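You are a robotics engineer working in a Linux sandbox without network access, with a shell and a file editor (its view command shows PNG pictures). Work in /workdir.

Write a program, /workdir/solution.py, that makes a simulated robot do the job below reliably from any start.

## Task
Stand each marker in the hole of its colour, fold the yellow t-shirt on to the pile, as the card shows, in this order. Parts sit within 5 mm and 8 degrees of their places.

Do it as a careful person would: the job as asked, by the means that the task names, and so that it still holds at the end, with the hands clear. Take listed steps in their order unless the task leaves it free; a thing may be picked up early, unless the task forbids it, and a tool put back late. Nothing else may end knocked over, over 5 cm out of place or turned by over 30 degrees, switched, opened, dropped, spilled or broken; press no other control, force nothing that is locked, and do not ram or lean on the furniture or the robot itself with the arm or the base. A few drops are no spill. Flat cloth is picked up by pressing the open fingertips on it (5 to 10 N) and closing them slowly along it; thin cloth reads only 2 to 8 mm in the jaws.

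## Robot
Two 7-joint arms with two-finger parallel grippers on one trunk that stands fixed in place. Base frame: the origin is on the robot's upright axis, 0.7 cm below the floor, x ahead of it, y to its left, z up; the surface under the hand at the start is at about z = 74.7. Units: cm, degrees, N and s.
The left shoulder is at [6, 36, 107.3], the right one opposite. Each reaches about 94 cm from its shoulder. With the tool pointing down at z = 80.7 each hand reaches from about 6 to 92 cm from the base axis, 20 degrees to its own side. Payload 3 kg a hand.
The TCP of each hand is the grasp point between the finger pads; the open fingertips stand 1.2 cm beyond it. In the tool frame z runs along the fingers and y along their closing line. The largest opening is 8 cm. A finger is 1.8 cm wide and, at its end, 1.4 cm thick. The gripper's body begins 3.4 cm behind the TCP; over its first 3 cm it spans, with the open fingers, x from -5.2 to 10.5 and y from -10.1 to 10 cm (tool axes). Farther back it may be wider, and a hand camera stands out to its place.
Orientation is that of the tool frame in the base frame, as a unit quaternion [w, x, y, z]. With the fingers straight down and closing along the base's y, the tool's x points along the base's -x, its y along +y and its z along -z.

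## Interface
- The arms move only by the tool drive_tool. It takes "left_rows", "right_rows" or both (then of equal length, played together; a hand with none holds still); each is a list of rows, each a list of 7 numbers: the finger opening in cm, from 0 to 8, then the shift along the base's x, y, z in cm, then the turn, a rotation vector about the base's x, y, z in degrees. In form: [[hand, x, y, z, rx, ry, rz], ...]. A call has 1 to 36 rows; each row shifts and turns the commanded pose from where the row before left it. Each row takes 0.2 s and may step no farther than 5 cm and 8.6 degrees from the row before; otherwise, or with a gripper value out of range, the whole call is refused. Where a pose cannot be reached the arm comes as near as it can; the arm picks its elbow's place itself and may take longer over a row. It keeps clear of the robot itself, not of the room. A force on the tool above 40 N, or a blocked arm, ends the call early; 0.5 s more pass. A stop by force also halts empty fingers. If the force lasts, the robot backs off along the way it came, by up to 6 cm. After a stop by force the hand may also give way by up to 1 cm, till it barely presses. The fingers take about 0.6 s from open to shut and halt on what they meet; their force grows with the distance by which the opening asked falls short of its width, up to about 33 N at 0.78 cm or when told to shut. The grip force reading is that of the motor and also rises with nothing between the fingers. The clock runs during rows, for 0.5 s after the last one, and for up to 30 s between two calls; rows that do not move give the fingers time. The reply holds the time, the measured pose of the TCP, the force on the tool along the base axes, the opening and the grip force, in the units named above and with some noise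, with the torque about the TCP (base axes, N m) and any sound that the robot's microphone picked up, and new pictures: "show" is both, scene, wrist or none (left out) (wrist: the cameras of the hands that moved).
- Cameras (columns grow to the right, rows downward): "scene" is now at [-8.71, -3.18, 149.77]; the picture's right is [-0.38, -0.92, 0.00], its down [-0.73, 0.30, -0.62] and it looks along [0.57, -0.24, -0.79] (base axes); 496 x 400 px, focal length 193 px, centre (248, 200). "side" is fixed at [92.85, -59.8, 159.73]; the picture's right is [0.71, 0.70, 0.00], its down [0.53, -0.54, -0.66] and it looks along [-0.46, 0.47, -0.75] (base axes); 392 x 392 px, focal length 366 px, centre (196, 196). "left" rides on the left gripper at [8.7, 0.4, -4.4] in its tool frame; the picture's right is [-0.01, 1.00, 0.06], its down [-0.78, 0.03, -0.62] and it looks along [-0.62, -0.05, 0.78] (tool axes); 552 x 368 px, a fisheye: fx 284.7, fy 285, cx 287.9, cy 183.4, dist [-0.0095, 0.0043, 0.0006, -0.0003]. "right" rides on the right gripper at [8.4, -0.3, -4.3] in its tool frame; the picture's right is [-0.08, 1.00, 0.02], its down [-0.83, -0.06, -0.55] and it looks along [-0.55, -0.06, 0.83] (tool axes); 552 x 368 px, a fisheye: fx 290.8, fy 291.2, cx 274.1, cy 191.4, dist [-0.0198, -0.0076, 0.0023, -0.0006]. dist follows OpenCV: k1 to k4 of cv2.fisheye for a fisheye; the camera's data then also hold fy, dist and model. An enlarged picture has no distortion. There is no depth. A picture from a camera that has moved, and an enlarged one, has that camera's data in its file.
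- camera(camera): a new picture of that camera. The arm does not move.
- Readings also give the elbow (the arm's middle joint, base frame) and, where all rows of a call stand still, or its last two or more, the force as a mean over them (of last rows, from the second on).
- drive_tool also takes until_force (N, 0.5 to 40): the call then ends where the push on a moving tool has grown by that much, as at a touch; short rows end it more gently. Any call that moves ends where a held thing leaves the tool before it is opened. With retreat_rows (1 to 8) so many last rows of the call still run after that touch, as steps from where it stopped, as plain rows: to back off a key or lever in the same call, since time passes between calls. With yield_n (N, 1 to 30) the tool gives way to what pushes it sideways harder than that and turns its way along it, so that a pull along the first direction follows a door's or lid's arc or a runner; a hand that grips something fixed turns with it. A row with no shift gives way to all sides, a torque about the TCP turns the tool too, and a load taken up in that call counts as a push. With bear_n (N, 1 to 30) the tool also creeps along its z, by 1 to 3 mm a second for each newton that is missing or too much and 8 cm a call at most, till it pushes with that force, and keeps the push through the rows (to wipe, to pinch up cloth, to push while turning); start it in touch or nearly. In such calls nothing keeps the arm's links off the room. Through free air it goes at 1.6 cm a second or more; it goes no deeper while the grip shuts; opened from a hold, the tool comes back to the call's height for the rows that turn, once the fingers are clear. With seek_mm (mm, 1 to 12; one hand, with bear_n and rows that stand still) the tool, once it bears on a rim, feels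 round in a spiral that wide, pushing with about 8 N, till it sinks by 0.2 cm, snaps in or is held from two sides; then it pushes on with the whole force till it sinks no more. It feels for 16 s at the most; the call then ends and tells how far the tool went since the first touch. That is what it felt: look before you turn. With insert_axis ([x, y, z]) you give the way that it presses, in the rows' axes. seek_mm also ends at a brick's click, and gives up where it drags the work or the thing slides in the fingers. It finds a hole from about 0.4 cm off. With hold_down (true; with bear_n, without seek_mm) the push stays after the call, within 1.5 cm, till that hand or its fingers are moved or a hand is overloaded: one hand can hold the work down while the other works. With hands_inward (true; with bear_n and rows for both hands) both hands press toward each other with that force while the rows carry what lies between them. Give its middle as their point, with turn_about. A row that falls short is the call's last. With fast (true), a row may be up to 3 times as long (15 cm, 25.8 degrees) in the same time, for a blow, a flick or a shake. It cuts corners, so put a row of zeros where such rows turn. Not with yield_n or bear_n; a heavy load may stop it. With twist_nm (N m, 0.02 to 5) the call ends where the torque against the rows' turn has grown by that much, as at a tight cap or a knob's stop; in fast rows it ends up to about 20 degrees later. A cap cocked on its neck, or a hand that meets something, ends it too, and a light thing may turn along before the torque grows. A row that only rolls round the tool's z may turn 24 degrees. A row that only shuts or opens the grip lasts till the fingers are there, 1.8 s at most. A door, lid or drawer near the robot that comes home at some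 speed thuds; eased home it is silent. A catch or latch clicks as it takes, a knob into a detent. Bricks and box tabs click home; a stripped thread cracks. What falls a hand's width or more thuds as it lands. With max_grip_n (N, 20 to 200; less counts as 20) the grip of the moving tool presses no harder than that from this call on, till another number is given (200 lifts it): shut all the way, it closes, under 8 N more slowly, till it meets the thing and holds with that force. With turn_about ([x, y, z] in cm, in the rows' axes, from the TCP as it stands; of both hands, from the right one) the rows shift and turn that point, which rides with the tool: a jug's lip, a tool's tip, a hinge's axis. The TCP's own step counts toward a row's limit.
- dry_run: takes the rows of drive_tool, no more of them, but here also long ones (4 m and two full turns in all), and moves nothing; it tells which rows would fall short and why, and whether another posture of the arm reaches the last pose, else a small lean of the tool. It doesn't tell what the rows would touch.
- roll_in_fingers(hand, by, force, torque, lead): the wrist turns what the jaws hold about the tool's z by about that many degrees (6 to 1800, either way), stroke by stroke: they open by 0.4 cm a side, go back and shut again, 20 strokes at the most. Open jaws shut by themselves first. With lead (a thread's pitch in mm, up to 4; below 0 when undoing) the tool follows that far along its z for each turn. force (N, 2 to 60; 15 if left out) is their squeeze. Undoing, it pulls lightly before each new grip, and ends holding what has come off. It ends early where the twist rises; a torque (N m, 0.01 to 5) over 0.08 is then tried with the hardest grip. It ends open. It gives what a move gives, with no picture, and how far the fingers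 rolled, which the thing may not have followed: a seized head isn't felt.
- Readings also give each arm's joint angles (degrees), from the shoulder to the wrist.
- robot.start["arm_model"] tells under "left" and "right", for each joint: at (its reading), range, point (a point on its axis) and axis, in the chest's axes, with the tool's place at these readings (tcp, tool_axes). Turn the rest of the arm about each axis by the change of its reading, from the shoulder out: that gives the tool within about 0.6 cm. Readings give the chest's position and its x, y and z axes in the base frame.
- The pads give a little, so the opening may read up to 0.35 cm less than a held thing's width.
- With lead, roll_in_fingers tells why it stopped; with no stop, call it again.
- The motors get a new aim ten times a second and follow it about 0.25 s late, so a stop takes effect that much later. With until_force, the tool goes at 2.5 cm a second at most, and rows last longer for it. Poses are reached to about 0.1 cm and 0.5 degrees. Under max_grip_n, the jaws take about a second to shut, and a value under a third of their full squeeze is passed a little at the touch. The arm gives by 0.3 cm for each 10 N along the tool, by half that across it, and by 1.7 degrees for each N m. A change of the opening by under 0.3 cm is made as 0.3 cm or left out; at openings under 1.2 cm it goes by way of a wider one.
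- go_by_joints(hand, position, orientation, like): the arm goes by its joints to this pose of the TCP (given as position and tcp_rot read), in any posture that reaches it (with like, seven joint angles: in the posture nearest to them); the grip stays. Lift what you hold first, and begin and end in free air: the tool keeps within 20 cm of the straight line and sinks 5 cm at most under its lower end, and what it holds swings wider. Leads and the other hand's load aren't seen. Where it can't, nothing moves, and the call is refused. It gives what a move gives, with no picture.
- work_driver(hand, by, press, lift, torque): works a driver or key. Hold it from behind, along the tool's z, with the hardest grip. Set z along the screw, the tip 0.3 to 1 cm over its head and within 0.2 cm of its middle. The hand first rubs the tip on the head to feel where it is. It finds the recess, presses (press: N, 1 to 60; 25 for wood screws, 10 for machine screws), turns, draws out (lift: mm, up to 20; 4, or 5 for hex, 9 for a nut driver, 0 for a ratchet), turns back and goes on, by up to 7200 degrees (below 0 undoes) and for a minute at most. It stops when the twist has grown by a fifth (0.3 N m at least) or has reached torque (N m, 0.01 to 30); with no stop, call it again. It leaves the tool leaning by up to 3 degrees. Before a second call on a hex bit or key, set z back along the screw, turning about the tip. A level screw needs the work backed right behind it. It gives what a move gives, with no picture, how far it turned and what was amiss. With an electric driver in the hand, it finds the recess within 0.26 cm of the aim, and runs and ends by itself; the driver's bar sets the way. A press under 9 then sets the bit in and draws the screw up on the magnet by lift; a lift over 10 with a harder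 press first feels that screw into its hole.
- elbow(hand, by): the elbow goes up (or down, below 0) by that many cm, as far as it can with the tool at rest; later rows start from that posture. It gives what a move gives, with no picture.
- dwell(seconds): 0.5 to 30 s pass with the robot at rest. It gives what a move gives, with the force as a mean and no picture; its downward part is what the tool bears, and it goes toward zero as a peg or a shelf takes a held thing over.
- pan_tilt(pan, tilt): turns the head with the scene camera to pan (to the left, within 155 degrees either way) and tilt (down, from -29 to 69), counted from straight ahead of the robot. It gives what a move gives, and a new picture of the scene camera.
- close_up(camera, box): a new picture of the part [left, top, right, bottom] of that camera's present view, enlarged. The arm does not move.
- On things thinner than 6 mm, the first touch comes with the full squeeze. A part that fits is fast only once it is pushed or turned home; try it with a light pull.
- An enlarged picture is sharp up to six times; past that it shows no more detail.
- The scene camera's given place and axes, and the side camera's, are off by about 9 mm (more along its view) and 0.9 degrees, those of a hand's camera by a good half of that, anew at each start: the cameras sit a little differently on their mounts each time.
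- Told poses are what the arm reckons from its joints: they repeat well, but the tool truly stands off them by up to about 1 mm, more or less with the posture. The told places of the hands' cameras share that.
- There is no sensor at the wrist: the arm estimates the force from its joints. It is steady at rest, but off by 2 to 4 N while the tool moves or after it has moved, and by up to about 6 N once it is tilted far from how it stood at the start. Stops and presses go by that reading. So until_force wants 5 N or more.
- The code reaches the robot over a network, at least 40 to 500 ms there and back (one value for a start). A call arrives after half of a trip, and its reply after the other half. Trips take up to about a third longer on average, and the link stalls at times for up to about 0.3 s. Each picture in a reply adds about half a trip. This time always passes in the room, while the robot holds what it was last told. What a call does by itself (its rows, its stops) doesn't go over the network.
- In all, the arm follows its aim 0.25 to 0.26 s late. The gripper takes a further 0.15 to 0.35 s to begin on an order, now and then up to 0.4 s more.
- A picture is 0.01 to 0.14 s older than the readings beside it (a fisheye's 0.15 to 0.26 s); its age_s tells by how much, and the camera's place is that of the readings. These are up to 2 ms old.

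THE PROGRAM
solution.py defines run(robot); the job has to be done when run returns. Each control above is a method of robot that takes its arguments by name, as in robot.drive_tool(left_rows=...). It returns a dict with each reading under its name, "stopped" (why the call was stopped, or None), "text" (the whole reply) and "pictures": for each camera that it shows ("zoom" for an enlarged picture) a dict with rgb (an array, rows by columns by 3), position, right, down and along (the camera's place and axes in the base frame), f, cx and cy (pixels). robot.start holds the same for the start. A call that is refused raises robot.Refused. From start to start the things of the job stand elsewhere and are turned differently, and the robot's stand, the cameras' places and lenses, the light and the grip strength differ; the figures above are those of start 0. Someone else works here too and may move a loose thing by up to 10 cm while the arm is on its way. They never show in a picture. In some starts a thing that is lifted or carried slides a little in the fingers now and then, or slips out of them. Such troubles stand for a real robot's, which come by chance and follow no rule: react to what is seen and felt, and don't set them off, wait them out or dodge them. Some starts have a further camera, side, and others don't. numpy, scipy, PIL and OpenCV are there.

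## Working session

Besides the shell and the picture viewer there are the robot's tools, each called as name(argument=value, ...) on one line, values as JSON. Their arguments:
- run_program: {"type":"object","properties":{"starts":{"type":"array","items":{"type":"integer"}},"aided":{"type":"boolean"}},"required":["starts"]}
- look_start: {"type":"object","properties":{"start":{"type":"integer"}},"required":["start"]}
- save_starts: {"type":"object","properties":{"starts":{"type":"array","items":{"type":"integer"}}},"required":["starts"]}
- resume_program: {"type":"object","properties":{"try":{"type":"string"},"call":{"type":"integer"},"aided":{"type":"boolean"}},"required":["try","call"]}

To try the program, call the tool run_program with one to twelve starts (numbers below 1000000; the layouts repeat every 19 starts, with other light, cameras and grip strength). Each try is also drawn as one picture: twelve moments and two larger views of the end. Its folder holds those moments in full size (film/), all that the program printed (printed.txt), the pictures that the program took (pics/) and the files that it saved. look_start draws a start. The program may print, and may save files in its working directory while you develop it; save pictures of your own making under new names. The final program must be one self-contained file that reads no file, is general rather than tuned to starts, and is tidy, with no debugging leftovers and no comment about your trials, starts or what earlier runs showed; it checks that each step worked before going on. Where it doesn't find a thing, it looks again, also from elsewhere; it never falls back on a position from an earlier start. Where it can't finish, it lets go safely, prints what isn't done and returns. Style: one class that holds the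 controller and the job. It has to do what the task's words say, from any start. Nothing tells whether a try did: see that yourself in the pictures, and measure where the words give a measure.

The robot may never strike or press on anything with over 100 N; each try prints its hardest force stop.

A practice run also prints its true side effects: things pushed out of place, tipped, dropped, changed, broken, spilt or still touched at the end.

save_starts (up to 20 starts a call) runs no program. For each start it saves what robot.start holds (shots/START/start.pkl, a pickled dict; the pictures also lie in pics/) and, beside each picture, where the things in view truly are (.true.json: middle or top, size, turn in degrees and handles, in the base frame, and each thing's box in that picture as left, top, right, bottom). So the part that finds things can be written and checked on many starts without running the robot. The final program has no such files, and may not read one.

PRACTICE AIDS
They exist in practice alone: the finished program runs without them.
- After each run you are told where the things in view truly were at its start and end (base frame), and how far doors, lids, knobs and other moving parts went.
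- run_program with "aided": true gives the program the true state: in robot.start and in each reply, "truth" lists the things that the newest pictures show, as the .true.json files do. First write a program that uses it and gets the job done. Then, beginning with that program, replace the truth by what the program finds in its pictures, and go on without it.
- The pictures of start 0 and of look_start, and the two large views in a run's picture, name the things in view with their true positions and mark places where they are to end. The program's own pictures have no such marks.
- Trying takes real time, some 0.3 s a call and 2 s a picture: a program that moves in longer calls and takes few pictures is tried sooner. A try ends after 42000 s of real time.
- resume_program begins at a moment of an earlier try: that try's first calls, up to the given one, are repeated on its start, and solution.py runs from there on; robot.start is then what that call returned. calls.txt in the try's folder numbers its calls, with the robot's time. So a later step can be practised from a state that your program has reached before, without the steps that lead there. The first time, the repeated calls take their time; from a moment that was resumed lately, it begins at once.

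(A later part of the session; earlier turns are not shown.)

```bash
cd /workdir && cat src/p2.py
```

```text
class Job:
    """The controller and the job."""

    def __init__(self, robot):
        self.robot = robot
        self.now = dict(robot.start)
        self.aim = {h: pose(np.zeros(3), grip=self.gap(h)) for h in HANDS}
        for hand in HANDS:
            self.aim[hand] = self.measured(hand)
        self.mount = {name: np.zeros(6) for name in HANDS + ("scene",)}
        self.head = None
        self.table = 74.2

    # -------------------------------------------------------------- moving

    def gap(self, hand):
        return float(np.clip(self.now[hand + "_finger_gap"], 0, 8))

    def measured(self, hand):
        w, x, y, z = self.now[hand + "_tcp_rot"]
        turn = Rotation.from_quat([x, y, z, w]).as_matrix() * [-1, 1, -1]
        yaw, tilt, roll = Rotation.from_matrix(turn).as_euler("ZYX", degrees=True)
        aim = self.aim[hand]
        return pose(self.now[hand + "_position"], near(yaw, aim[3]), tilt, roll, aim[6])

    def changed(self, hand, shift=(0, 0, 0), **parts):
        """The hand's present aim, shifted and with some of its parts replaced."""
        new = self.aim[hand].copy()
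        new[:3] += shift
        for name, value in parts.items():
            new[("x", "y", "z", "yaw", "tilt", "roll", "grip").index(name)] = value
        return new

    def move(self, ways, step=4.8, rest=0, **options):
        """Drives one hand or both through lists of poses, in step with each other.

        step is the longest shift in a row: one number, or one for each pose.
        Returns whether the hands came to the last poses.
        """
        ways = {h: np.atleast_2d(w) for h, w in ways.items()}
        track = {h: [self.aim[h]] for h in ways}
        legs = len(next(iter(ways.values())))
        most = 24.0 if options.get("fast") else 8.0
        for i, longest in enumerate(np.broadcast_to(step, legs)):
            change = {h: ways[h][i] - track[h][-1] for h in ways}
            count = max(max(norm(c[:3]) / longest, abs(c[6]) / longest / 1.5,
                            np.hypot(abs(c[3]) + abs(c[5]), c[4]) / most) for c in change.values())
            for hand in ways:
                rows = max(1, int(np.ceil(count - 1e-6)))
                track[hand] += list(np.linspace(track[hand][-1], ways[hand][i], rows + 1)[1:])
        track = {h: np.array(t + t[-1:] * rest) for h, t in track.items()}
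        for first in range(0, len(next(iter(track.values()))) - 1, 36):
            rows = {}
            for hand in ways:
                part = track[hand][first:first + 37]
                turns = Rotation.from_euler("ZYX", part[:, 3:6], degrees=True)
                rows[hand + "_rows"] = np.column_stack([
                    np.clip(part[1:, 6], 0, 8), np.diff(part[:, :3], axis=0),
                    (turns[1:] * turns[:-1].inv()).as_rotvec(degrees=True)]).tolist()
            self.now.update(self.robot.drive_tool(**rows, **options))
            for hand in ways:
                self.aim[hand] = track[hand][first:first + 37][-1].copy()
            stopped = bool(self.now["stopped"])
            arrived = all([self.settle(h, stopped or "bear_n" in options) for h in ways])
            if stopped or not (arrived or "bear_n" in options):
                return False
        return True

    def settle(self, hand, anyway):
        """Takes the measured pose as the aim if the hand is not at its aim."""
        real, aim = self.measured(hand), self.aim[hand]
        arrived = norm(real[:3] - aim[:3]) < 1.0 and np.abs(real[3:6] - aim[3:6]).max() < 5
        if anyway or not arrived:
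            self.aim[hand] = real
        return arrived

    def trim(self, goals, within=0.12):
        """Removes what is left between the measured poses and the goals."""
        for _ in range(3):
            off = {h: g - self.measured(h) for h, g in goals.items()}
            if all(norm(o[:3]) < within and np.abs(o[3:6]).max() < 1.2 for o in off.values()):
                break
            if any(norm(o[:3]) > 4 for o in off.values()):
                return False
            for hand in goals:
                self.aim[hand] = self.measured(hand)
            self.move(goals, step=2, rest=1)
        return all(norm((g - self.measured(h))[:3]) < 3 * within for h, g in goals.items())

    def travel(self, goals, clear=17.0, rest=0):
        """Goes to the goals by way of a height at which nothing stands."""
        ways = {}
        for hand, goal in goals.items():
            up, over = self.aim[hand].copy(), np.array(goal)
            up[2], over[2] = (max(z, self.table + clear) for z in (up[2], over[2]))
            ways[hand] = [up, over, goal]
        return self.move(ways, rest=rest)

    def parked(self, hand):
        return pose([30, 48 * SIDE[hand], 120], grip=8)

    def park(self, *hands):
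        """Takes hands out of the head camera's sight."""
        goals = {h: self.parked(h) for h in hands or HANDS}
        goals = {h: g for h, g in goals.items() if norm(g - self.aim[h]) > 1}
        if goals and not self.travel(goals):
            for hand, goal in goals.items():
                self.unwind(hand, goal)

    def unwind(self, hand, goal):
        """Goes to a pose in free air by the joints, into a posture with the elbow up."""
        x, y, z, w = Rotation.from_matrix(tool_axes(goal[3:6])).as_quat()
        wrist = goal[:3] - 20 * tool_axes(goal[3:6])[:, 2]
        swing = -SIDE[hand] * bearing(wrist[:2] - [6, 36 * SIDE[hand]])
        spin = swing + SIDE[hand] * goal[3]
        bend = goal[4] * np.sin(np.radians(spin))
        easy = [swing, 10, 0, 115, float(bend), 70, float(np.clip(spin - 0.4 * bend, -200, 110))]
        try:
            self.now.update(self.robot.go_by_joints(
                hand=hand, position=goal[:3].tolist(), orientation=[w, x, y, z], like=easy))
        except self.robot.Refused:
            return False
        self.aim[hand][:6] = goal[:6]
        return self.settle(hand, True)

    # ------------------------------------------------------------- looking

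    def hand_picture(self, hand):
        return remounted(self.robot.camera(camera=hand)["pictures"][hand], self.mount[hand])

    def head_picture(self, points):
        """An enlarged picture of the head camera that holds all these points."""
        size = np.array(self.head["rgb"].shape[1::-1], float)
        pixels = project(remounted(self.head, self.mount["scene"]), np.reshape(points, (-1, 3)))
        low, high = pixels.min(0), pixels.max(0)
        half = size / 2 * np.clip(((high - low) / size).max(), 1 / 7, 1)
        middle = np.clip((low + high) / 2, half, size - half)
        box = np.round([*(middle - half), *(middle + half)]).astype(int).tolist()
        cam = self.robot.close_up(camera="scene", box=box)["pictures"]["zoom"]
        return remounted(cam, self.mount["scene"])

    def head_picture_of(self, centre, half):
        return self.head_picture(centre + half * at(np.vstack([np.eye(2), -np.eye(2)]), 0))

    def viewpoint(self, target, distance, yaw, tilt):
        """The pose from which a hand's camera sees the target clear of the fingers."""
        sight = np.array([-np.sin(np.radians(27)), 0, np.cos(np.radians(27))])
        point = target - tool_axes([yaw, tilt, 0]) @ (HAND_CAMERA + distance * sight)
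        return pose(point, yaw, tilt, grip=8)

    def find_boards(self):
        """Rough places of the pile and of the markers' board."""
        for pan, tilt in ((0, 48), (-20, 52), (20, 52), (0, 38)):
            self.head = self.robot.pan_tilt(pan=pan, tilt=tilt)["pictures"]["scene"]
            grid = level_plane((55, 0), self.table + 2, (30, 85), 0.4)
            r, g, b = log_colours(sample(self.head, grid), 0.5)
            blue = blobs((b - r > 0.26) & (g - r > 0.14), 600)
            if not blue:
                continue
            pile = grid[ndimage.binary_fill_holes(blue[0])].mean(0)
            score = (norm(grid - pile) > 40).astype(float)
            for mask, size, power in (((g - r > 0.18) & (g - b > 0.1), 70, 0.3),
                                      ((b - r > 0.3) & (b - g > 0.14), 70, 0.3),
                                      (b - g > np.median(b - g) + 0.22, 45, 1.0)):
                score *= ndimage.uniform_filter(mask.astype(float), size).clip(0) ** power
            if score.max() > 0.005:
                score = ndimage.gaussian_filter(score, 5)
                return pile[:2], grid.reshape(-1, 3)[score.argmax(), :2] + [3, 0]
        raise RuntimeError("the pile and the markers' board are not to be seen")

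    def survey(self):
        """Looks at both boards from several sides, to learn how the cameras sit."""
        self.park()
        self.pile_spot, self.board_spot = self.find_boards()
        spots = {"left": at(self.pile_spot, self.table + 4), "right": at(self.board_spot, self.table + 1)}
        from_head = {h: self.head_picture_of(spots[h], 21) for h in HANDS}
        views = {h: [] for h in HANDS}
        for yaw, tilt in ((0, 32), (-65, 10), (0, -8), (80, -5), (130, 25)):
            goals = {h: self.viewpoint(spots[h], 34, -SIDE[h] * yaw, tilt) for h in HANDS}
            self.move(goals, rest=3)
            for hand in HANDS:
                views[hand].append((hand, self.hand_picture(hand)))
        groups = [(views[h] + [("scene", from_head[h])], spots[h]) for h in HANDS]
        self.calibrate(groups)
        self.views = {h: [remounted(c, self.mount[h]) for _, c in views[h]] for h in HANDS}
        self.park()
        self.map_table()
        self.feel_table()

    def calibrate(self, groups):
        """Finds the mounting errors with which all pictures agree."""
        names = list(self.mount)
        spread = np.tile([0.01, 0.01, 0.01, 0.5, 0.5, 0.5], 3)
        tracks = [list(track_features([c for _, c in views], level_plane(spot, spot[2], (22, 20), 0.1)))
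                  for views, spot in groups]
        if min(seen.shape[1] for _, seen in tracks) < 6:
            raise RuntimeError("the cameras do not show the same things")

        def solve(errors):
            mount = dict(zip(names, (errors * spread).reshape(3, 6)))
            return [triangulate([remounted(c, mount[n]) for n, c in views], *track)
                    for (views, _), track in zip(groups, tracks)]

        def misfit(errors):
            return np.concatenate([miss.ravel() / 0.002 for _, miss in solve(errors)] + [errors])

        errors = np.zeros(18)
        for loss, scale, limit in (("soft_l1", 3, 0.02), ("cauchy", 2, 0.008), ("cauchy", 1, 0.004)):
            errors = optimize.least_squares(misfit, errors, loss=loss, f_scale=scale, max_nfev=20).x
            for track, (_, miss) in zip(tracks, solve(errors)):
                worst = norm(miss).max(0)
                track[:] = [part[:, worst <= max(limit, np.median(worst))] for part in track]
        self.mount = dict(zip(names, (errors * spread).reshape(3, 6)))
        self.table = float(np.percentile(solve(errors)[1][0][:, 2], 12)) - 0.5

    def map_table(self):
        """Maps the bare top of the table, and the room that the shirt has on it."""
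        middle = (self.pile_spot + self.board_spot) / 2
        grid = level_plane((55, middle[1] - 15), self.table, (42, 68), 0.4)
        cam = self.head_picture(at([[30, middle[1] + 48], [30, middle[1] - 72], [90, middle[1]],
                                    [16, middle[1]]], self.table))
        image = sample(cam, grid)
        r, g, b = log_colours(image)
        yellow, red = (r + g) / 2 - b, r - g
        between = (np.abs(grid[..., 0] - 57) < 18) & (np.abs(grid[..., 1] - middle[1]) < 24)
        yellow, red = yellow - np.median(yellow[between]), red - np.median(red[between])

        best = (-np.inf, None, None)
        starts = at(np.column_stack([np.arange(16, 42, 0.3), np.zeros(87)]), 0)[:, None, :2]
        for angle in np.arange(-14, 14.1, 0.5):
            ahead, along = axes(angle)
            lines = starts + np.arange(-24, 28)[:, None] * along
            drop = grid_values(grid, g, lines + 0.8 * ahead) - grid_values(grid, g, lines - 0.8 * ahead)
            drop = np.percentile(drop, 25, axis=1)
            drop *= np.median(grid_values(grid, g, lines + 2 * ahead), axis=1) > np.median(g[between]) - 0.6
            if drop.max() > best[0]:
                best = (drop.max(), angle, starts[drop.argmax(), 0])
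        _, self.table_angle, self.table_edge = best
        on_top = (grid[..., :2] - self.table_edge) @ heading(self.table_angle) > 0

        bare = (yellow > -0.17) & (yellow < 0.16) & (np.abs(red) < 0.1)
        self.bare = morph(morph(bare, cv2.MORPH_CLOSE, 1), cv2.MORPH_OPEN, 3) & on_top
        things = morph(yellow < -0.17, cv2.MORPH_OPEN, 2) & on_top
        room = on_top.astype(np.uint8)
        self.board = np.zeros_like(room)
        for thing in blobs(things, 700):
            hull = cv2.convexHull(np.argwhere(thing)[:, ::-1].astype(np.int32))
            if norm(grid[thing].mean(0)[:2] - self.board_spot) < 12:
                cv2.fillConvexPoly(self.board, hull, 1)
            room[ndimage.binary_fill_holes(thing)] = 0
        self.map_grid, self.map_image = grid, image
        self.room = signed_distance((room > 0) & (self.board == 0), 0.4)

    def feel_table(self):
        """Finds the table's height with the fingertips."""
        grid = self.map_grid
        cost = norm(grid[..., :2] - (self.board_spot + [0, -22])) + 100 * (signed_distance(self.bare, 0.4) < 11)
        spot = grid.reshape(-1, 3)[cost.argmin()]
        self.travel({"right": pose(at(spot, self.table + TIP + 1.5), grip=3)}, rest=2)
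        self.move({"right": self.changed("right", -4.5 * UP)}, step=0.15, until_force=6)
        if not self.now["stopped"]:
            raise RuntimeError("the table is not where the cameras show it")
        self.move({"right": self.aim["right"]}, rest=6, bear_n=6)
        self.table = self.measured("right")[2] - TIP
        self.park("right")
```

```bash
cd /workdir && cat src/p3.py
```

```text
    # ------------------------------------------------------------- markers

    def rings_in(self, cam, z, colours=COLOURS):
        """The middles of the coloured rings that a picture shows at the height z."""
        grid = level_plane(self.board_spot + [6, 0], z, (22, 22), 0.1)
        image = sample(cam, grid)
        radius = np.hypot(*np.mgrid[-24:25, -24:25]) * 0.1
        ring, hole, rim = (1.0 < radius) & (radius < 1.4), radius < 0.65, (1.95 < radius) & (radius < 2.4)
        kernel = ring / ring.sum() - hole / hole.sum() - rim / rim.sum()
        rings = {}
        for colour in colours:
            mask = colour_mask(image, colour)
            score = cv2.filter2D(mask.astype(np.float32), -1, kernel)
            if score.max() > 0.4:
                mask &= norm(grid - grid.reshape(-1, 3)[score.argmax()]) < 2.2
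                moments = cv2.moments(cv2.convexHull(np.argwhere(blobs(mask)[0]).astype(np.int32)))
                rings[colour] = grid_points(grid, np.array([moments["m01"], moments["m10"]]) / moments["m00"])
        return rings

    def find_holes(self):
        """Places the stand's holes from the survey's pictures."""
        cams = self.views["right"] + [self.head_picture_of(at(self.board_spot, self.table + 2), 21)]
        rings = [self.rings_in(cam, self.table + 4.8) for cam in cams]
        seen = np.array([[c in found for c in COLOURS] for found in rings], float)
        if seen.sum(0).min() < 2:
            raise RuntimeError("the stand's holes are not to be seen")
        pixels = [project(cam, [found.get(c, UP) for c in COLOURS]) for cam, found in zip(cams, rings)]
        holes, _ = triangulate(cams, pixels, seen)
        holes[:, 2] = np.clip(holes[:, 2].mean(), self.table + 4.2, self.table + 5.4)
        self.holes = dict(zip(COLOURS, holes))

    def stands(self, cam, colour):
        """Whether the marker is seen upright in its hole."""
        hole = self.holes[colour]
        sideways = unit(np.cross(UP, hole - cam["position"]))
        mask = colour_mask(sample(cam, plane(hole + 5 * UP, UP, sideways, (2, 1.6), 0.1)), colour)
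        return np.mean((mask.sum(1) > 8) & (mask.sum(1) < 23)) > 0.9

    def marker_in(self, cam, colour, centre, half):
        """The two ends of a marker that lies near centre, or None."""
        grid = level_plane(centre, self.table + 1.2, (half, half), max(0.08, half / 250))
        mask = colour_mask(sample(cam, grid), colour)
        hole = self.holes[colour]
        return bar_of(grid, mask & (norm(to_height(cam, grid, hole[2]) - hole) > 2.1))

    def look_at_markers(self):
        """Returns the ends of the markers that do not stand yet (None if not found)."""
        self.park("right")
        cam = self.head_picture_of(np.mean(list(self.holes.values()), 0), 17)
        empty = self.rings_in(cam, self.holes["red"][2])
        todo = [c for c in COLOURS if c in empty or not self.stands(cam, c)]
        for colour, ring in empty.items():
            if norm(ring - self.holes[colour]) > 0.25 and not self.stands(cam, colour):
                self.holes[colour] = ring
        todo = [c for c in todo if not self.stands(cam, c)]
        lying = dict.fromkeys(sorted(todo, key=lambda c: -self.holes[c][1]))
        for half in (32, 55):
            if any(ends is None for ends in lying.values()):
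                cam = self.head_picture_of(at(self.board_spot, self.table), half)
                for colour in [c for c in lying if lying[c] is None]:
                    lying[colour] = self.marker_in(cam, colour, self.board_spot, half)
        for shift, yaw in (((14, 0), 150), ((-8, -8), 0), ((0, 16), 60), ((0, -24), 60)):
            if any(ends is None for ends in lying.values()):
                spot = at(self.board_spot + shift, self.table)
                self.travel({"right": self.viewpoint(spot, 38, yaw, 20)}, rest=3)
                cam = self.hand_picture("right")
                for colour in [c for c in lying if lying[c] is None]:
                    lying[colour] = self.marker_in(cam, colour, spot, 28)
        return lying

    def handy(self, ends, others):
        """Whether the leaning hand has room to take this marker near its cap."""
        frame = axes(bearing(ends[1] - ends[0]))
        grasp = ends[1, :2] - 2.3 * frame[0]
        along, across = ((np.array(list(self.holes.values()))[:, :2] - grasp) @ frame.T).T
        return (not np.any((along > -15) & (along < 20) & (np.abs(across) < 13.8))
                and abs(bearing(frame[0])) < 125 and self.leeway(grasp, others) > 3.9)

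    def leeway(self, point, others):
        return min([norm(np.linspace(*ends, 25)[:, :2] - point).min() for ends in others] + [50])

    def take_marker(self, colour, ends, tilt, others):
        """Takes a lying marker: near its cap if the hand leans, else near its middle.

        Returns its ends as they lay, or None if it is not in the hand.
        """
        grasp = None
        for _ in range(5):
            cap = unit((ends[1] - ends[0])[:2])
            if tilt:
                point, yaw = ends[1, :2] - 2.0 * cap, bearing(cap)
            else:
                points = [ends.mean(0)[:2] + s * cap for s in (0, 1, -1, 2, -2)]
                point = max(points, key=lambda p: min(self.leeway(p, others), 3.8))
                yaw = near(bearing(cap), 10 if grasp is None else grasp[3], 180)
            raised = grid_values(self.map_grid, self.board, point + box_points((-1.5, 1.5), (-1.5, 1.5)))
            floor = self.table + 0.6 * (raised.max() > 0.5)
            new = pose(at(point, floor + (1.55 if tilt else 1.4)), yaw, tilt, grip=2.6)
            if grasp is not None and norm(new[:2] - grasp[:2]) < 1.0 and abs(new[3] - grasp[3]) < 8:
                break
            hover = new + pose(at(-(2.0 if tilt else -2.0) * heading(yaw), 9), grip=5.4)
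            if not self.travel({"right": hover}, rest=2):
                return None
            grasp = new
            cam = self.hand_picture("right")
            ends = self.marker_in(cam, colour, ends.mean(0), 16)
            if ends is None:
                return None
            ends = to_height(cam, ends, floor + 0.75)
        else:
            return None
        above = new + pose(2.6 * UP)
        self.move({"right": above}, step=2.5, rest=1)
        self.trim({"right": above})
        if not self.move({"right": new}, step=0.5, until_force=8):
            self.move({"right": self.changed("right", 0.2 * UP)})
        self.move({"right": self.changed("right", grip=0)}, step=0.4, rest=3)
        self.taken_at = self.aim["right"].copy()
        if 1.0 < self.gap("right") < 2.0:
            self.move({"right": self.changed("right", 3 * UP)}, step=1.5)
        if 1.0 < self.gap("right") < 2.0:
            return ends
        self.move({"right": [self.changed("right", grip=2.8), self.changed("right", 5 * UP, grip=2.8)]}, step=1)
        return None

    def free_place(self, others):
        """Where on the bare table a marker would lie handy: its middle and its way."""
        grid = self.map_grid
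        bare = signed_distance(self.bare, 0.4)
        low = signed_distance(morph(self.bare | (self.board > 0), cv2.MORPH_CLOSE, 4)
                              | (grid[..., 0] < 36), 0.4)
        spots = box_points((38, 66), (self.board_spot[1] - 40, self.board_spot[1] + 25), 1.5)
        for spot in spots[np.argsort(norm(spots - self.board_spot + [4, 10]))]:
            for way in (0, -30, 30, -60, 60):
                frame = axes(way)
                ends = spot + np.outer([-6, 6], frame[0])
                if (grid_values(grid, bare, np.linspace(*ends, 7)).min() > 3.5
                        and grid_values(grid, low, spot + box_points((2, 13), (-11, 11), 2) @ frame).min() > 0
                        and min(self.leeway(p, others) for p in np.linspace(*ends, 7)) > 4.8
                        and self.handy(ends, others) and self.handy(ends + [1, 1], others)):
                    return spot, way
        raise RuntimeError("there is no free place to lay a marker down")

    def shift_marker(self, colour, ends, others):
        """Lays a marker where the leaning hand can take it."""
        spot, way = self.free_place(others)
        ends = self.take_marker(colour, ends, 0, others)
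        if ends is None:
            return
        cap = unit((ends[1] - ends[0])[:2])
        point = spot + heading(way) * ((self.taken_at[:2] - ends.mean(0)[:2]) @ cap)
        yaw = near(self.taken_at[3] + way - bearing(cap), bearing(point - [6, -36]) + 45)
        away = -4 * heading(self.stand_angle()) if self.leeway(self.taken_at[:2], [self.row()]) < 9 else (0, 0)
        height = self.table + (15 if self.standing else 5.5)
        down = pose(at(point, self.table + 1.5), yaw)
        if self.move({"right": [self.changed("right", z=height), self.changed("right", at(away, 0), z=height),
                                pose(at(point, height), yaw), down + pose(UP)]}, step=3):
            self.move({"right": down}, step=0.4, until_force=8)
        self.move({"right": self.changed("right", grip=3)}, step=0.7, rest=2)

    def row(self):
        holes = sorted(self.holes.values(), key=lambda hole: hole[1])
        return np.array([holes[0], holes[-1]])

    def stand_angle(self):
        return bearing(self.row()[1] - self.row()[0]) - 90

    def marker_in_hand(self, colour):
        """The held marker's foot and its upward axis, in the tool frame."""
        hand = self.measured("right")
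        tool = tool_axes(hand[3:6])
        cam = self.head_picture_of(hand[:3] - 4 * UP, 11)
        upward = unit(UP - tool[2, 1] * tool[:, 1])
        grid = plane(hand[:3] - 7.5 * upward, upward, np.cross(upward, tool[:, 1]), (5.5, 7), 0.06)
        parts = [grid[b] for b in blobs(colour_mask(sample(cam, grid), colour), 300)[:3]]
        if not parts:
            return None
        points = np.concatenate(parts)
        middle = points.mean(0)
        axis = np.linalg.svd(points - middle, full_matrices=False)[2][0]
        axis *= np.sign(axis[2])
        low, high = np.percentile((points - middle) @ axis, [0.2, 99.8])
        shaft = points[np.abs((points - middle) @ axis - (low + high) / 2) < (high - low) / 2 - 1.0]
        if high - low < 5 or len(shaft) < 200:
            return None
        sideways = np.cross(axis, tool[:, 1])
        slope, offset = np.polyfit((shaft - middle) @ axis, (shaft - middle) @ sideways, 1)
        sight = unit(middle - cam["position"])
        low += 0.5 * abs(sight @ axis) / np.sqrt(1 - (sight @ axis) ** 2)
        foot = middle + low * axis + (offset + slope * low) * sideways
        return (foot - hand[:3]) @ tool, unit(axis + slope * sideways) @ tool

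    def insert_marker(self, colour):
        """Turns the held marker upright, lowers it into its hole and lets go."""
        hole = self.holes[colour]
        for _ in range(4):
            shown = pose(hole + [-2, -3, 21], bearing(hole[:2] - [6, -36]) + 95, MARKER_TILT - 90)
            self.move({"right": self.changed("right", z=max(self.aim["right"][2], self.table + 26))}, step=3.5)
            if not self.unwind("right", shown + pose(4 * UP)):
                self.move({"right": self.changed("right", yaw=shown[3])})
            self.move({"right": shown}, step=3.5, rest=2)
            held = self.marker_in_hand(colour) if self.gap("right") > 0.9 else None
            if held is None:
                break
            foot, axis = held
            tilt = float(np.clip(-np.degrees(np.arctan2(-axis[0], -axis[2])), -75, -30))
            angles = [self.stand_angle() + 135, tilt, 0]
            tool = tool_axes(angles)
            if (tool @ axis)[2] < 0.995 or -(tool @ foot)[2] < 6.5:
                break
            entry = pose(hole - tool @ foot, *angles)
            self.move({"right": [entry + pose(10 * UP), entry + pose(0.9 * UP)]}, step=3, rest=1)
            if not self.trim({"right": entry + pose(0.9 * UP)}, 0.08) or self.gap("right") < 0.9:
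                continue
            lowest = entry[2] + (tool @ [10.5, 0, -3.4])[2]
            depth = min(2.8, lowest - self.table - 1.3)
            self.move({"right": entry - pose(depth * UP)}, step=0.3, until_force=6)
            if entry[2] - self.measured("right")[2] > 1.3:
                self.move({"right": self.changed("right", grip=3.0)}, step=0.5, rest=3)
                back = at(-4 * heading(angles[0]), 1.5)
                self.move({"right": [self.changed("right", back), self.changed("right", back + 12 * UP)]}, step=2.5)
                return
        self.lay_marker_down()

    def lay_marker_down(self):
        """Puts a marker that did not go in back on the table."""
        if self.gap("right") > 0.9:
            spot, way = self.free_place(self.lying_about)
            down = pose(at(spot + 4 * heading(way), self.table + 1.6), way, MARKER_TILT)
            self.travel({"right": down + pose(6 * UP)}, clear=24)
            self.move({"right": down}, step=0.5, until_force=6)
        self.move({"right": self.changed("right", grip=3)}, step=0.7, rest=2)

    def stand_markers(self):
        """Fills the holes from left to right; the hand then never meets a standing marker."""
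        self.find_holes()
        for _ in range(18):
            lying = self.look_at_markers()
            self.standing = len(COLOURS) - len(lying)
            found = {c: ends for c, ends in lying.items() if ends is not None}
            if not found:
                break
            others = {c: [ends for k, ends in found.items() if k != c] for c in found}
            awkward = [c for c in found if not self.handy(found[c], [])]
            colour = min(awkward, key=lambda c: self.leeway(found[c].mean(0)[:2], [self.row()]),
                         default=next(iter(found)))
            self.lying_about = others[colour]
            if not self.handy(found[colour], others[colour]):
                self.shift_marker(colour, found[colour], others[colour])
            elif self.take_marker(colour, found[colour], MARKER_TILT, others[colour]) is not None:
                self.insert_marker(colour)
        else:
            lying = self.look_at_markers()
        return [f"the {colour} marker does not stand in its hole" for colour in lying]
```

```bash
cd /workdir && cat src/p4.py; cat src/dbg.py; cat blob.py vs.py mont.py; sed -n '/^def run/,$p' solution.py | cut -c1-200
```

```text
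    # --------------------------------------------------- seeing the shirt

    def find_room(self):
        """The middle of the free top between the boards, and the table's axes there."""
        grid = self.map_grid
        between = (grid[..., 1] < self.pile_spot[1]) & (grid[..., 1] > self.board_spot[1]) & (grid[..., 0] < 68)
        self.middle = grid.reshape(-1, 3)[np.where(between, self.room, 0).argmax(), :2]
        self.frame = axes(self.table_angle)

    def spot(self, ahead, left, height):
        return at(self.middle + np.array([ahead, left]) @ self.frame, self.table + height)

    def shirt_in(self, cam, grid):
        """Masks of the shirt and of its white picture, in a view painted on a grid."""
        res = norm(grid[0, 1] - grid[0, 0])
        image = sample(cam, grid)
        r, g, b = log_colours(image)
        yellow, red = (r + g) / 2 - b, r - g
        inside = (grid_values(self.map_grid, self.room, grid) > 0.8) & morph(image.max(-1) > 8, cv2.MORPH_ERODE, 3)
        values = yellow[inside]
        values = values[values > np.median(values) - 0.75]
        cloth = np.percentile(values, 97)
        ring = inside & (grid_values(self.map_grid, self.room, grid) < 4)
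        wood = np.median(yellow[ring & (yellow < cloth - 0.15)])
        cloth = np.median(values[values > (wood + cloth) / 2])
        stand = np.min([norm(to_height(cam, grid, h[2] - 2) - h + 2 * UP) for h in self.holes.values()], 0)
        mask = (yellow > (wood + cloth) / 2) & (red < 0.6 * yellow) & (stand > 5)
        parts = blobs(morph(mask, cv2.MORPH_OPEN, 2), 25 / res ** 2)
        parts = [p for p in parts if (p & inside).sum() > 0.15 * p.sum()]
        if not parts:
            return image, None, None
        white = morph(yellow < min(wood - 0.1, 0.25), cv2.MORPH_OPEN, 1) & inside
        white = morph(white, cv2.MORPH_DILATE, 3) & morph(parts[0], cv2.MORPH_DILATE, int(8 / res))
        whole = ndimage.binary_fill_holes(blobs(np.any(parts, 0) | white)[0])
        return image, whole, morph(whole & (yellow < wood - 0.05), cv2.MORPH_OPEN, 2)

    def look_at_shirt(self):
        grid = level_plane(self.middle, self.table + 0.4, (36, 38), 0.2, self.table_angle)
        cam = self.head_picture([self.spot(a, b, 0) for a, b in ((-30, 0), (-16, 32), (-16, -32), (32, 30), (32, -30))])
        return (grid,) + self.shirt_in(cam, grid)

    # ------------------------------------------------- handling the shirt

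    def easy_yaw(self, hand, point, angle, period=180):
        """The equivalent yaw that keeps the wrist nearest to the middle of its range."""
        return near(angle, bearing(point[:2] - [6, 36 * SIDE[hand]]) - 45 * SIDE[hand], period)

    def pinch(self, grasps, press=7):
        """Presses the open fingers on the cloth and shuts them."""
        self.travel({h: g + pose(1.0 * UP) for h, g in grasps.items()})
        self.move({h: [self.aim[h]] * 3 + [self.changed(h, grip=0)] for h in grasps}, step=0.5, rest=2, bear_n=press)
        return all(self.gap(h) > 0.1 for h in grasps)


import time, pickle, json, sys
np.set_printoptions(precision=2, suppress=True, linewidth=200)
LOG = open("log.txt", "w")
def log(*a):
    print(*a, file=LOG, flush=True)


class Spy:
    def __init__(self, robot):
        self._r = robot; self.start = robot.start; self.Refused = robot.Refused
        self.n = 0; self.t0 = time.time(); self.truth = robot.start.get("truth", []); self.t = 0

    def __getattr__(self, name):
        f = getattr(self._r, name)
        def call(**kw):
            r = f(**kw); self.n += 1
            if r.get("pictures") and "truth" in r:
                self.truth = r["truth"]
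            who = []; fr = sys._getframe(1)
            while fr and len(who) < 3:
                if fr.f_code.co_name not in ("move", "<listcomp>", "<dictcomp>"): who.append(fr.f_code.co_name)
                fr = fr.f_back
            self.t = r.get("t", self.t)
            hs = [h for h in HANDS if h + "_rows" in kw or kw.get("hand") == h]
            log(f"#{self.n} t={self.t} real={time.time()-self.t0:.0f} {name} {'<'.join(who)}",
                *[f"{h[0]}{r[h+'_position']} F{r[h+'_force']} gap{r[h+'_finger_gap']} q{np.round(r[h+'_joint angles']).astype(int).tolist()}" for h in hs],
                ("STOP " + r["stopped"][:150]) if r.get("stopped") else "")
            return r
        return call

    def thing(self, name="yellow t-shirt"):
        return next((t for t in self.truth if t["name"] == name), None)


def save(name, im):
    cv2.imwrite(name + ".png", im[..., ::-1] if im.ndim == 3 else im.astype(np.uint8) * (255 if im.dtype == bool else 1))


def dump(job, tag=""):
    d = {k: v for k, v in job.__dict__.items() if k not in ("robot", "now") and not callable(v)}
    pickle.dump(d, open(f"state_{job.robot.n}{tag}.pkl", "wb"))


def restore(robot, blob):
    import zlib, base64
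    spy = Spy(robot)
    if "left_position" not in spy.start:
        spy.start = {**spy.start, **spy.dwell(seconds=0.5)}
    j = Job(spy)
    j.__dict__.update(pickle.loads(zlib.decompress(base64.b85decode(blob))))
    for h in HANDS: j.aim[h] = j.measured(h)
    return j


def shot(j, tag):
    grid, im, m, w = j.look_at_shirt(); t = j.robot.thing(); log(tag, t)
    im = im.copy()
    for i, c in enumerate(t['own_corners'] + [t['neck']] if t else []):
        cv2.circle(im, tuple(grid_pixels(grid, np.array(c)).round().astype(int).tolist()), 2, [(255,0,0),(255,0,0),(0,0,255),(0,0,255),(0,255,0)][i], -1)
    save(f'v{j.robot.n:03d}_{tag}', im)
    return grid, m, t


def air(j, tag):
    c = j.head_picture([j.spot(-5, b, h) for b in (-32, 32) for h in (0, 58)]); log(tag, j.robot.thing()); save(f'v{j.robot.n:03d}_{tag}', cv2.resize(c['rgb'], (380, 306)))


def peek(j, tag, p, half, cam="side"):
    c = j.side if cam == "side" else j.head
    H, W = c["rgb"].shape[:2]; u, v = project(c, p); r = min(half * c["f"] / norm(np.asarray(p) - c["position"]), W / 2)
    u = np.clip(u, r, W - r); v = np.clip(v, r * H / W, H - r * H / W)
    z = j.robot.close_up(camera=cam, box=[int(u - r), int(v - r * H / W), int(u + r), int(v + r * H / W)])["pictures"]["zoom"]
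    save(f'v{j.robot.n:03d}_{tag}', cv2.resize(z['rgb'], (380, int(380 * H / W))))
import sys,pickle,zlib,base64,glob
sys.path.insert(0,'/workdir/dev')
from util import load
d=pickle.load(open(sys.argv[1],'rb'))
d.pop('views',None)
if 'side' not in d:
    try: d['side']=load(sys.argv[1].rsplit('/',1)[0]+'/pics/000_side')
    except Exception: pass
print('BLOB=',repr(base64.b85encode(zlib.compress(pickle.dumps(d))).decode()))
import sys,glob
sys.path.insert(0,'/workdir/dev')
from util import *
# vs.py scale ncol pattern...
sc=float(sys.argv[1]); n=int(sys.argv[2]); fs=sys.argv[3:]
sheet([cv2.resize(np.array(Image.open(f).convert('RGB')),None,fx=sc,fy=sc,interpolation=cv2.INTER_AREA if sc<1 else cv2.INTER_CUBIC) for f in fs],n,labels=[f.split('/')[1].split('_',1)[1].replace('start','s')+' '+f.split('/')[-1][:-4] for f in fs])
import sys
from PIL import Image, ImageDraw
import os
def mont(files,out,n=3,scale=1.0,label=True):
    ims=[Image.open(f).convert('RGB') for f in files]
    if scale!=1: ims=[im.resize((int(im.width*scale),int(im.height*scale)),Image.LANCZOS) for im in ims]
    w=max(i.width for i in ims);h=max(i.height for i in ims)
    M=Image.new('RGB',(w*min(n,len(ims)),h*((len(ims)+n-1)//n)))
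    for i,im in enumerate(ims):
        if label: ImageDraw.Draw(im).text((3,3),'/'.join(files[i].split('/')[-3:]).replace('runs/',''),fill=(255,0,255))
        M.paste(im,((i%n)*w,(i//n)*h))
    M.save(out)
if __name__=='__main__':
    mont(sys.argv[4:],sys.argv[1],int(sys.argv[2]),float(sys.argv[3]))
def run(robot):
    j=restore(robot,BLOB)
    H={'right':np.array([65.1,4.9]),'left':np.array([66.1,34.2])}
    G={}
    for h in HANDS:
        out=heading(45*SIDE[h]); p=H[h]-2.2*out
        G[h]=pose(at(p,j.table+TIP+.3),j.easy_yaw(h,p,bearing(out)),grip=3.6)
    log(G,j.middle)
    j.pinch(G)
    D=norm(G['left'][:2]-G['right'][:2])
    def both(a,z,d): return {h:pose(j.spot(a,SIDE[h]*d/2,z),G[h][3]) for h in HANDS}
    def way(*L): return {h:[l[h] for l in L] for h in HANDS}
    j.move(way(both(10,12,D),both(8,46,D),both(19,46,D+.5)),rest=2)
    air(j,'hang'); peek(j,'hang',j.spot(19,0,22),30)
    j.move(way(both(18,41,D),both(11,36,D),both(-19,6,D),both(-23,2.5,D)),step=3.5)
    peek(j,'laid',j.spot(-5,0,0),28)
    j.move({k:[j.changed(k,grip=4)]*3+[j.changed(k,18*UP,grip=4),j.parked(k)] for k in HANDS})
    shot(j,'end'); dump(j)
```

```bash
cd /workdir && ls runs/ && ls runs/009_start17 runs/010_start17 && python3 vs.py 0.8 6 runs/009_start17/v*.png runs/010_start17/v*.png runs/009_start0/v*.png; cat dev/util.py; cat dev/kin.py
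```

```text
002_start1
003_start0
004_start0
005_start11
005_start12
005_start15
005_start16
005_start17
005_start18
005_start20
005_start23
005_start3
005_start5
005_start8
005_start9
006_start11
006_start12
006_start15
006_start17
006_start20
006_start3
006_start5
006_start8
007_start16
007_start3
008_start11
008_start16
008_start3
008_start4
009_start0
009_start12
009_start13
009_start17
009_start3
009_start4
009_start6
009_start9
010_start17
runs/009_start17:
calls.txt
film
film.png
log.txt
pics
printed.txt
solution.py
state_26.pkl
state_41.pkl
v027_start.png
v031_hang.png
v033_laid.png
v038_taut.png
v041_end.png

runs/010_start17:
calls.txt
film
film.png
log.txt
pics
printed.txt
solution.py
state_9.pkl
v004_hang.png
v005_hang.png
v007_laid.png
v009_end.png
import json,glob,sys,os
import numpy as np, cv2
from PIL import Image
def load(f):
    f=f.replace('.png','')
    c=json.load(open(f+'.json'))
    for k in ('position','right','down','along','dist'):
        if k in c: c[k]=np.array(c[k],float)
    c['rgb']=np.array(Image.open(f+'.png').convert('RGB'))
    return c
def sheet(ims,n,out='/workdir/tmp/a.png',labels=None):
    ims=[np.dstack([i]*3) if i.ndim==2 else i for i in ims]
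    h=max(i.shape[0] for i in ims);w=max(i.shape[1] for i in ims)
    M=np.zeros((h*((len(ims)+n-1)//n),w*min(n,len(ims)),3),np.uint8)
    for k,i in enumerate(ims):
        M[k//n*h:k//n*h+i.shape[0],k%n*w:k%n*w+i.shape[1]]=i
        if labels: cv2.putText(M,str(labels[k]),(k%n*w+2,k//n*h+12),0,.42,(255,255,255),1)
    Image.fromarray(M).save(out)
def offline(run):
    """Job after the survey, rebuilt from a run's pictures."""
    import lib,pickle
    from lib import at,remounted,HANDS
    fs=[f for f in sorted(glob.glob(run+'/pics/*.png')) if '/000_' not in f]
    P=[load(f) for f in fs[:16]]
    j=lib.Job.__new__(lib.Job); j.mount={n:np.zeros(6) for n in HANDS+('scene',)}; j.table=74.2
    class R:
        def pan_tilt(s,**k): return {'pictures':{'scene':P.pop(0)}}
        def close_up(s,**k): return {'pictures':{'zoom':P.pop(0)}}
        def camera(s,camera): return {'pictures':{camera:P.pop(0)}}
    j.robot=R(); j.park=j.move=j.travel=j.feel_table=lambda *a,**k:True
    keep=P[2]
    j.survey(); P[:]=[keep]
    return j
import pickle, numpy as np
from scipy.spatial.transform import Rotation
from scipy.optimize import least_squares
from base import *
M=pickle.load(open('/workdir/shots/0/start.pkl','rb'))['arm_model']
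def rod(a,t):
    K=np.array([[0,-a[2],a[1]],[a[2],0,-a[0]],[-a[1],a[0],0]]); return np.eye(3)+np.sin(t)*K+(1-np.cos(t))*K@K
def fk(h,q):
    m=M[h]; R=np.eye(3); t=np.array([0,0,107.3]); P=[];A=[]
    for i in range(7):
        a=unit(m['axis'][i]); p=np.array(m['point'][i]); r=rod(a,np.radians(q[i]-m['at'][i]))
        P.append(R@p+t);A.append(R@a)
        t=t+R@(p-r@p); R=R@r
    return R@m['tcp']+t, R@np.array(m['tool_axes']).T, np.array(P),np.array(A)
def ik(h,p,R,q0,it=60):
    rg=np.array(M[h]['range']); q=np.array(q0,float)
    for k in range(it):
        t,r,P,A=fk(h,q)
        e=np.r_[(p-t)/30,Rotation.from_matrix(R@r.T).as_rotvec()]
        J=np.r_[np.cross(A,t-P).T/30,A.T]
        Ji=J.T@np.linalg.inv(J@J.T+1e-3*np.eye(6))
        g=np.maximum(0,rg[:,0]+30-q)-np.maximum(0,q-rg[:,1]+30); 
        dq=np.degrees(Ji@e)+(np.eye(7)-Ji@J)@g*(0.3 if k<it-10 else 0)
        q=np.clip(q+dq/max(1,abs(dq).max()/15),rg[:,0],rg[:,1])
    return q,np.linalg.norm(e)*30,np.minimum(q-rg[:,0],rg[:,1]-q).min()
```

View /workdir/tmp/a.png

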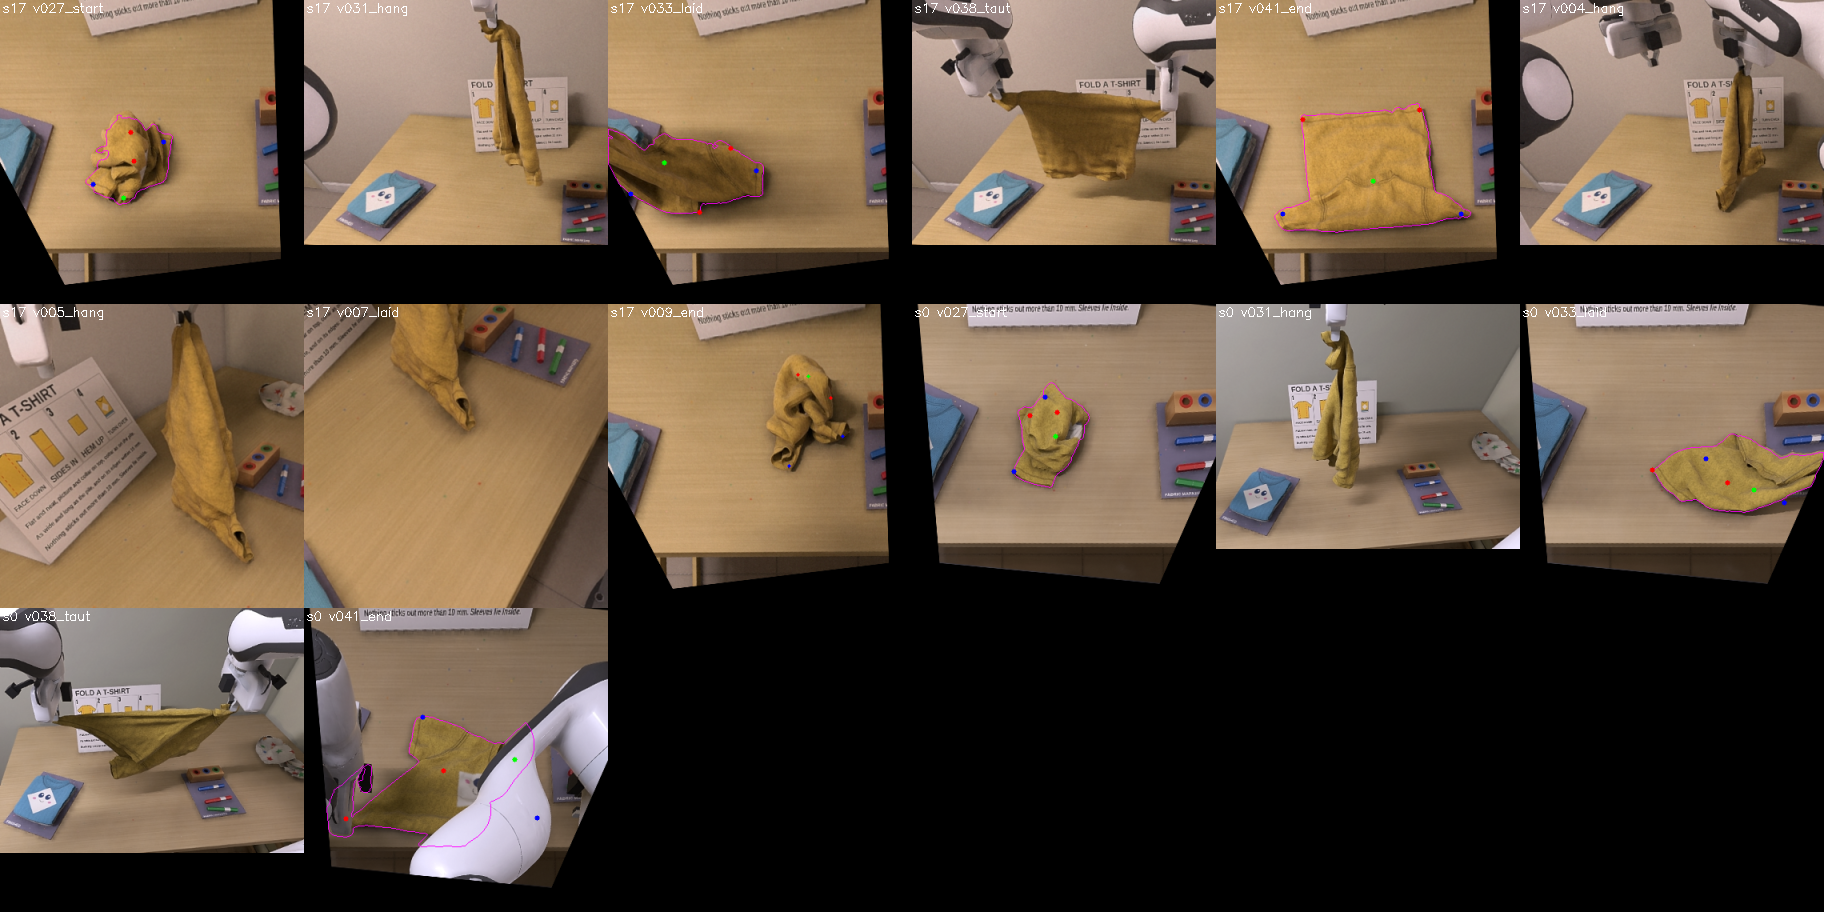

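View /workdir/start0/pics/000_scene.png

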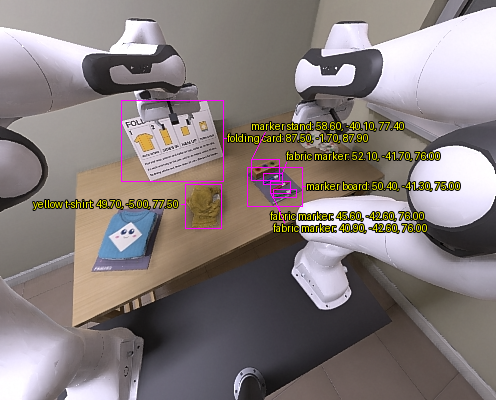

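```bash
cd /workdir && cut -c1-330 runs/010_start17/log.txt; ls runs/010_start17/film runs/010_start17/pics; tail -18 runs/009_start17/log.txt | cut -c1-420; cat runs/010_start17/printed.txt | cut -c1-600
```

```text
{'left': array([  64.54,   32.64,   74.85, -135.  ,    0.  ,    0.  ,    3.6 ]), 'right': array([ 63.54,   6.46,  74.85, 135.  ,   0.  ,   0.  ,   3.6 ])} [58.2 18.6]
#1 t=96.7 real=14 drive_tool travel<pinch<run l[64.42, 32.7, 75.92] F[-1.7, 0.0, 1.7] gap3.6 q[7, 37, -3, 117, 4, 26, -134] r[63.53, 6.35, 75.87] F[1.3, -0.2, 0.3] gap3.56 q[33, 54, 4, 83, -5, 43, -96] 
#2 t=101.6 real=72 drive_tool pinch<run<<module> l[64.47, 32.57, 74.75] F[-1.3, -0.8, 7.4] gap0.0 q[6, 39, -2, 117, 4, 25, -134] r[63.57, 6.43, 74.84] F[2.5, 0.5, 6.3] gap0.34 q[33, 56, 4, 82, -5, 42, -96] 
#3 t=104.9 real=104 drive_tool run<<module><_run_code l[71.15, 30.52, 119.08] F[-2.6, -0.8, 1.4] gap0.0 q[5, 18, 0, 76, 0, 86, -130] r[66.91, 4.25, 118.93] F[1.4, 0.0, -0.4] gap0.34 q[31, 49, 8, 27, -6, 105, -100] 
#4 t=104.9 real=107 close_up head_picture<air<run 
hang {'name': 'yellow t-shirt', 'centre': [64.6, 6.9, 93.1], 'corners': [[52.0, 12.4, 75.2], [61.6, -2.2, 89.0], [76.9, 5.1, 93.8], [62.7, 13.2, 87.6]], 'top_z': 119.1, 'own_corners': [[68.3, 3.0, 118.4], [76.9, 5.1, 93.8], [53.4, 12.4, 73.6], [62.6, -1.9, 88.3]], 'lies_open': 0.13, 'neck': [74.4, 3.9, 78.1]}
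#5 t=104.9 real=110 close_up peek<run<<module> 
#6 t=106.5 real=120 drive_tool run<<module><_run_code l[73.33, 30.12, 117.48] F[1.1, 1.9, -0.1] gap0.0 q[8, 23, -4, 72, 1, 85, -131] r[67.09, 4.2, 118.76] F[1.2, 0.3, -0.2] gap0.34 q[31, 49, 7, 27, -6, 105, -100] 
#7 t=106.5 real=122 close_up peek<run<<module> 
#8 t=108.6 real=142 drive_tool run<<module><_run_code l[73.26, 30.15, 121.95] F[-1.1, -1.6, 2.5] gap4.0 q[8, 25, -4, 62, 2, 93, -131] r[66.99, 4.09, 118.95] F[1.1, 0.7, -0.1] gap4.06 q[32, 47, 4, 30, -3, 103, -101] 
#9 t=108.6 real=144 close_up head_picture<look_at_shirt<shot 
end {'name': 'yellow t-shirt', 'centre': [64.3, 6.6, 76.2], 'corners': [[52.9, 14.7, 73.4], [59.6, -4.0, 73.6], [74.4, 2.8, 73.8], [74.9, 11.8, 74.7]], 'top_z': 83.5, 'own_corners': [[68.8, -0.3, 74.3], [75.4, 7.2, 73.6], [53.0, 11.9, 73.4], [58.9, -2.2, 74.3]], 'lies_open': 0.2, 'neck': [74.7, 4.7, 74.3]}
runs/010_start17/film:
00_0s.png
01_8s.png
02_23s.png
03_29s.png
04_36s.png
05_51s.png
06_59s.png
07_74s.png
08_81s.png
09_90s.png
10_105s.png
11_109s.png

runs/010_start17/pics:
054_zoom.json
054_zoom.png
060_zoom.json
060_zoom.png
061_zoom.json
061_zoom.png
063_zoom.json
063_zoom.png
065_zoom.json
065_zoom.png
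#30 t=54.6 real=255 drive_tool run<<module><_run_code l[57.21, 10.7, 133.17] F[-2.2, 1.1, -0.7] gap0.34 q[24, 8, 3, 69, 0, 103, -63] 
#31 t=54.6 real=259 close_up head_picture<air<run 
hang {'name': 'yellow t-shirt', 'centre': [55.4, 7.6, 110.8], 'corners': [[47.8, 10.4, 104.5], [43.9, 1.1, 96.5], [65.5, 6.6, 118.1], [59.7, 14.2, 97.9]], 'top_z': 133.1, 'own_corners': [[61.6, 6.7, 91.4], [47.8, 10.4, 104.5], [59.2, 12.7, 130.7], [51.1, 3.7, 92.4]], 'lies_open': 0.12, 'neck': [63.1, 5.1, 113.5]}
#32 t=58.9 real=392 drive_tool run<<module><_run_code l[47.67, 49.97, 95.22] F[-2.5, -0.4, 0.1] gap0.34 q[7, -9, -26, 147, -6, 41, -104] 
#33 t=58.9 real=397 close_up head_picture<look_at_shirt<shot 
laid {'name': 'yellow t-shirt', 'centre': [50.3, 37.5, 79.5], 'corners': [[46.9, 52.7, 94.9], [45.4, 19.6, 74.2], [58.2, 25.8, 75.2], [49.2, 53.1, 93.5]], 'top_z': 95.1, 'own_corners': [[58.0, 26.0, 74.3], [42.9, 35.5, 73.5], [49.5, 52.1, 92.5], [51.7, 20.3, 73.4]], 'lies_open': 0.27, 'neck': [56.2, 42.9, 79.1]}
#34 t=64.3 real=484 drive_tool travel<pinch<run r[51.68, 20.56, 75.79] F[1.1, 0.0, -0.1] gap3.97 q[44, 57, 9, 78, -11, 45, -55] 
#35 t=73.5 real=619 drive_tool pinch<run<<module> r[51.76, 20.63, 74.91] F[1.4, -0.1, 7.7] gap0.53 q[44, 58, 9, 77, -11, 45, -55] 
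D 33.00741127470548
#36 t=77.2 real=667 drive_tool run<<module><_run_code l[59.97, 35.14, 115.18] F[-0.3, 0.4, 1.5] gap0.34 q[15, -4, -14, 111, -1, 73, -88] r[56.3, 2.08, 114.84] F[1.8, 0.8, 0.7] gap0.31 q[30, 13, 8, 91, -2, 77, -52] 
#37 t=80.7 real=706 drive_tool run<<module><_run_code l[60.68, 41.07, 115.11] F[-2.7, -1.0, 0.2] gap0.34 q[12, -2, -17, 109, 0, 73, -95] r[55.57, -3.93, 114.84] F[0.9, 4.8, -0.4] gap0.31 q[26, 5, 7, 101, 0, 74, -57] STOP stopped in row 14 (left hand): the force on the tool changed by as much as was asked; the commanded pose now lies on the row's line, as far along as t
D 45.29000993596711
#38 t=80.7 real=708 close_up head_picture<air<run 
taut {'name': 'yellow t-shirt', 'centre': [58.2, 19.5, 105.7], 'corners': [[59.7, 43.6, 114.7], [55.1, -6.1, 114.3], [55.8, -6.5, 114.6], [62.1, 44.2, 113.5]], 'top_z': 115.7, 'own_corners': [[56.6, 7.0, 86.5], [57.7, 34.9, 86.7], [62.1, 43.1, 111.8], [55.6, -4.3, 113.3]], 'lies_open': 0.16, 'neck': [60.8, 18.8, 106.6]}
#39 t=84.8 real=753 drive_tool run<<module><_run_code l[42.82, 42.8, 77.35] F[-0.6, -1.3, 1.1] gap0.34 q[1, 16, -7, 158, 19, 6, -115] r[37.85, -1.36, 77.33] F[3.1, 1.3, 0.1] gap0.31 q[38, 24, 7, 141, -10, 16, -36] 
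#40 t=90.4 real=769 drive_tool run<<module><_run_code l[30.1, 48.13, 119.99] F[0.2, 2.0, 2.9] gap8.0 q[-20, -53, -4, 144, -3, 90, -23] r[30.11, -48.0, 119.97] F[-0.3, -0.1, 0.2] gap7.97 q[-5, -55, -13, 144, -10, 91, -13] 
#41 t=90.4 real=770 close_up head_picture<look_at_shirt<shot 
end {'name': 'yellow t-shirt', 'centre': [47.1, 19.0, 74.0], 'corners': [[39.5, 42.1, 75.3], [37.2, -4.8, 75.4], [65.3, 4.7, 75.3], [66.1, 34.2, 74.1]], 'top_z': 76.2, 'own_corners': [[65.1, 4.9, 74.2], [66.1, 34.2, 74.1], [43.2, 41.7, 74.5], [38.2, -2.6, 74.8]], 'lies_open': 0.66, 'neck': [48.8, 18.4, 74.5]}
```

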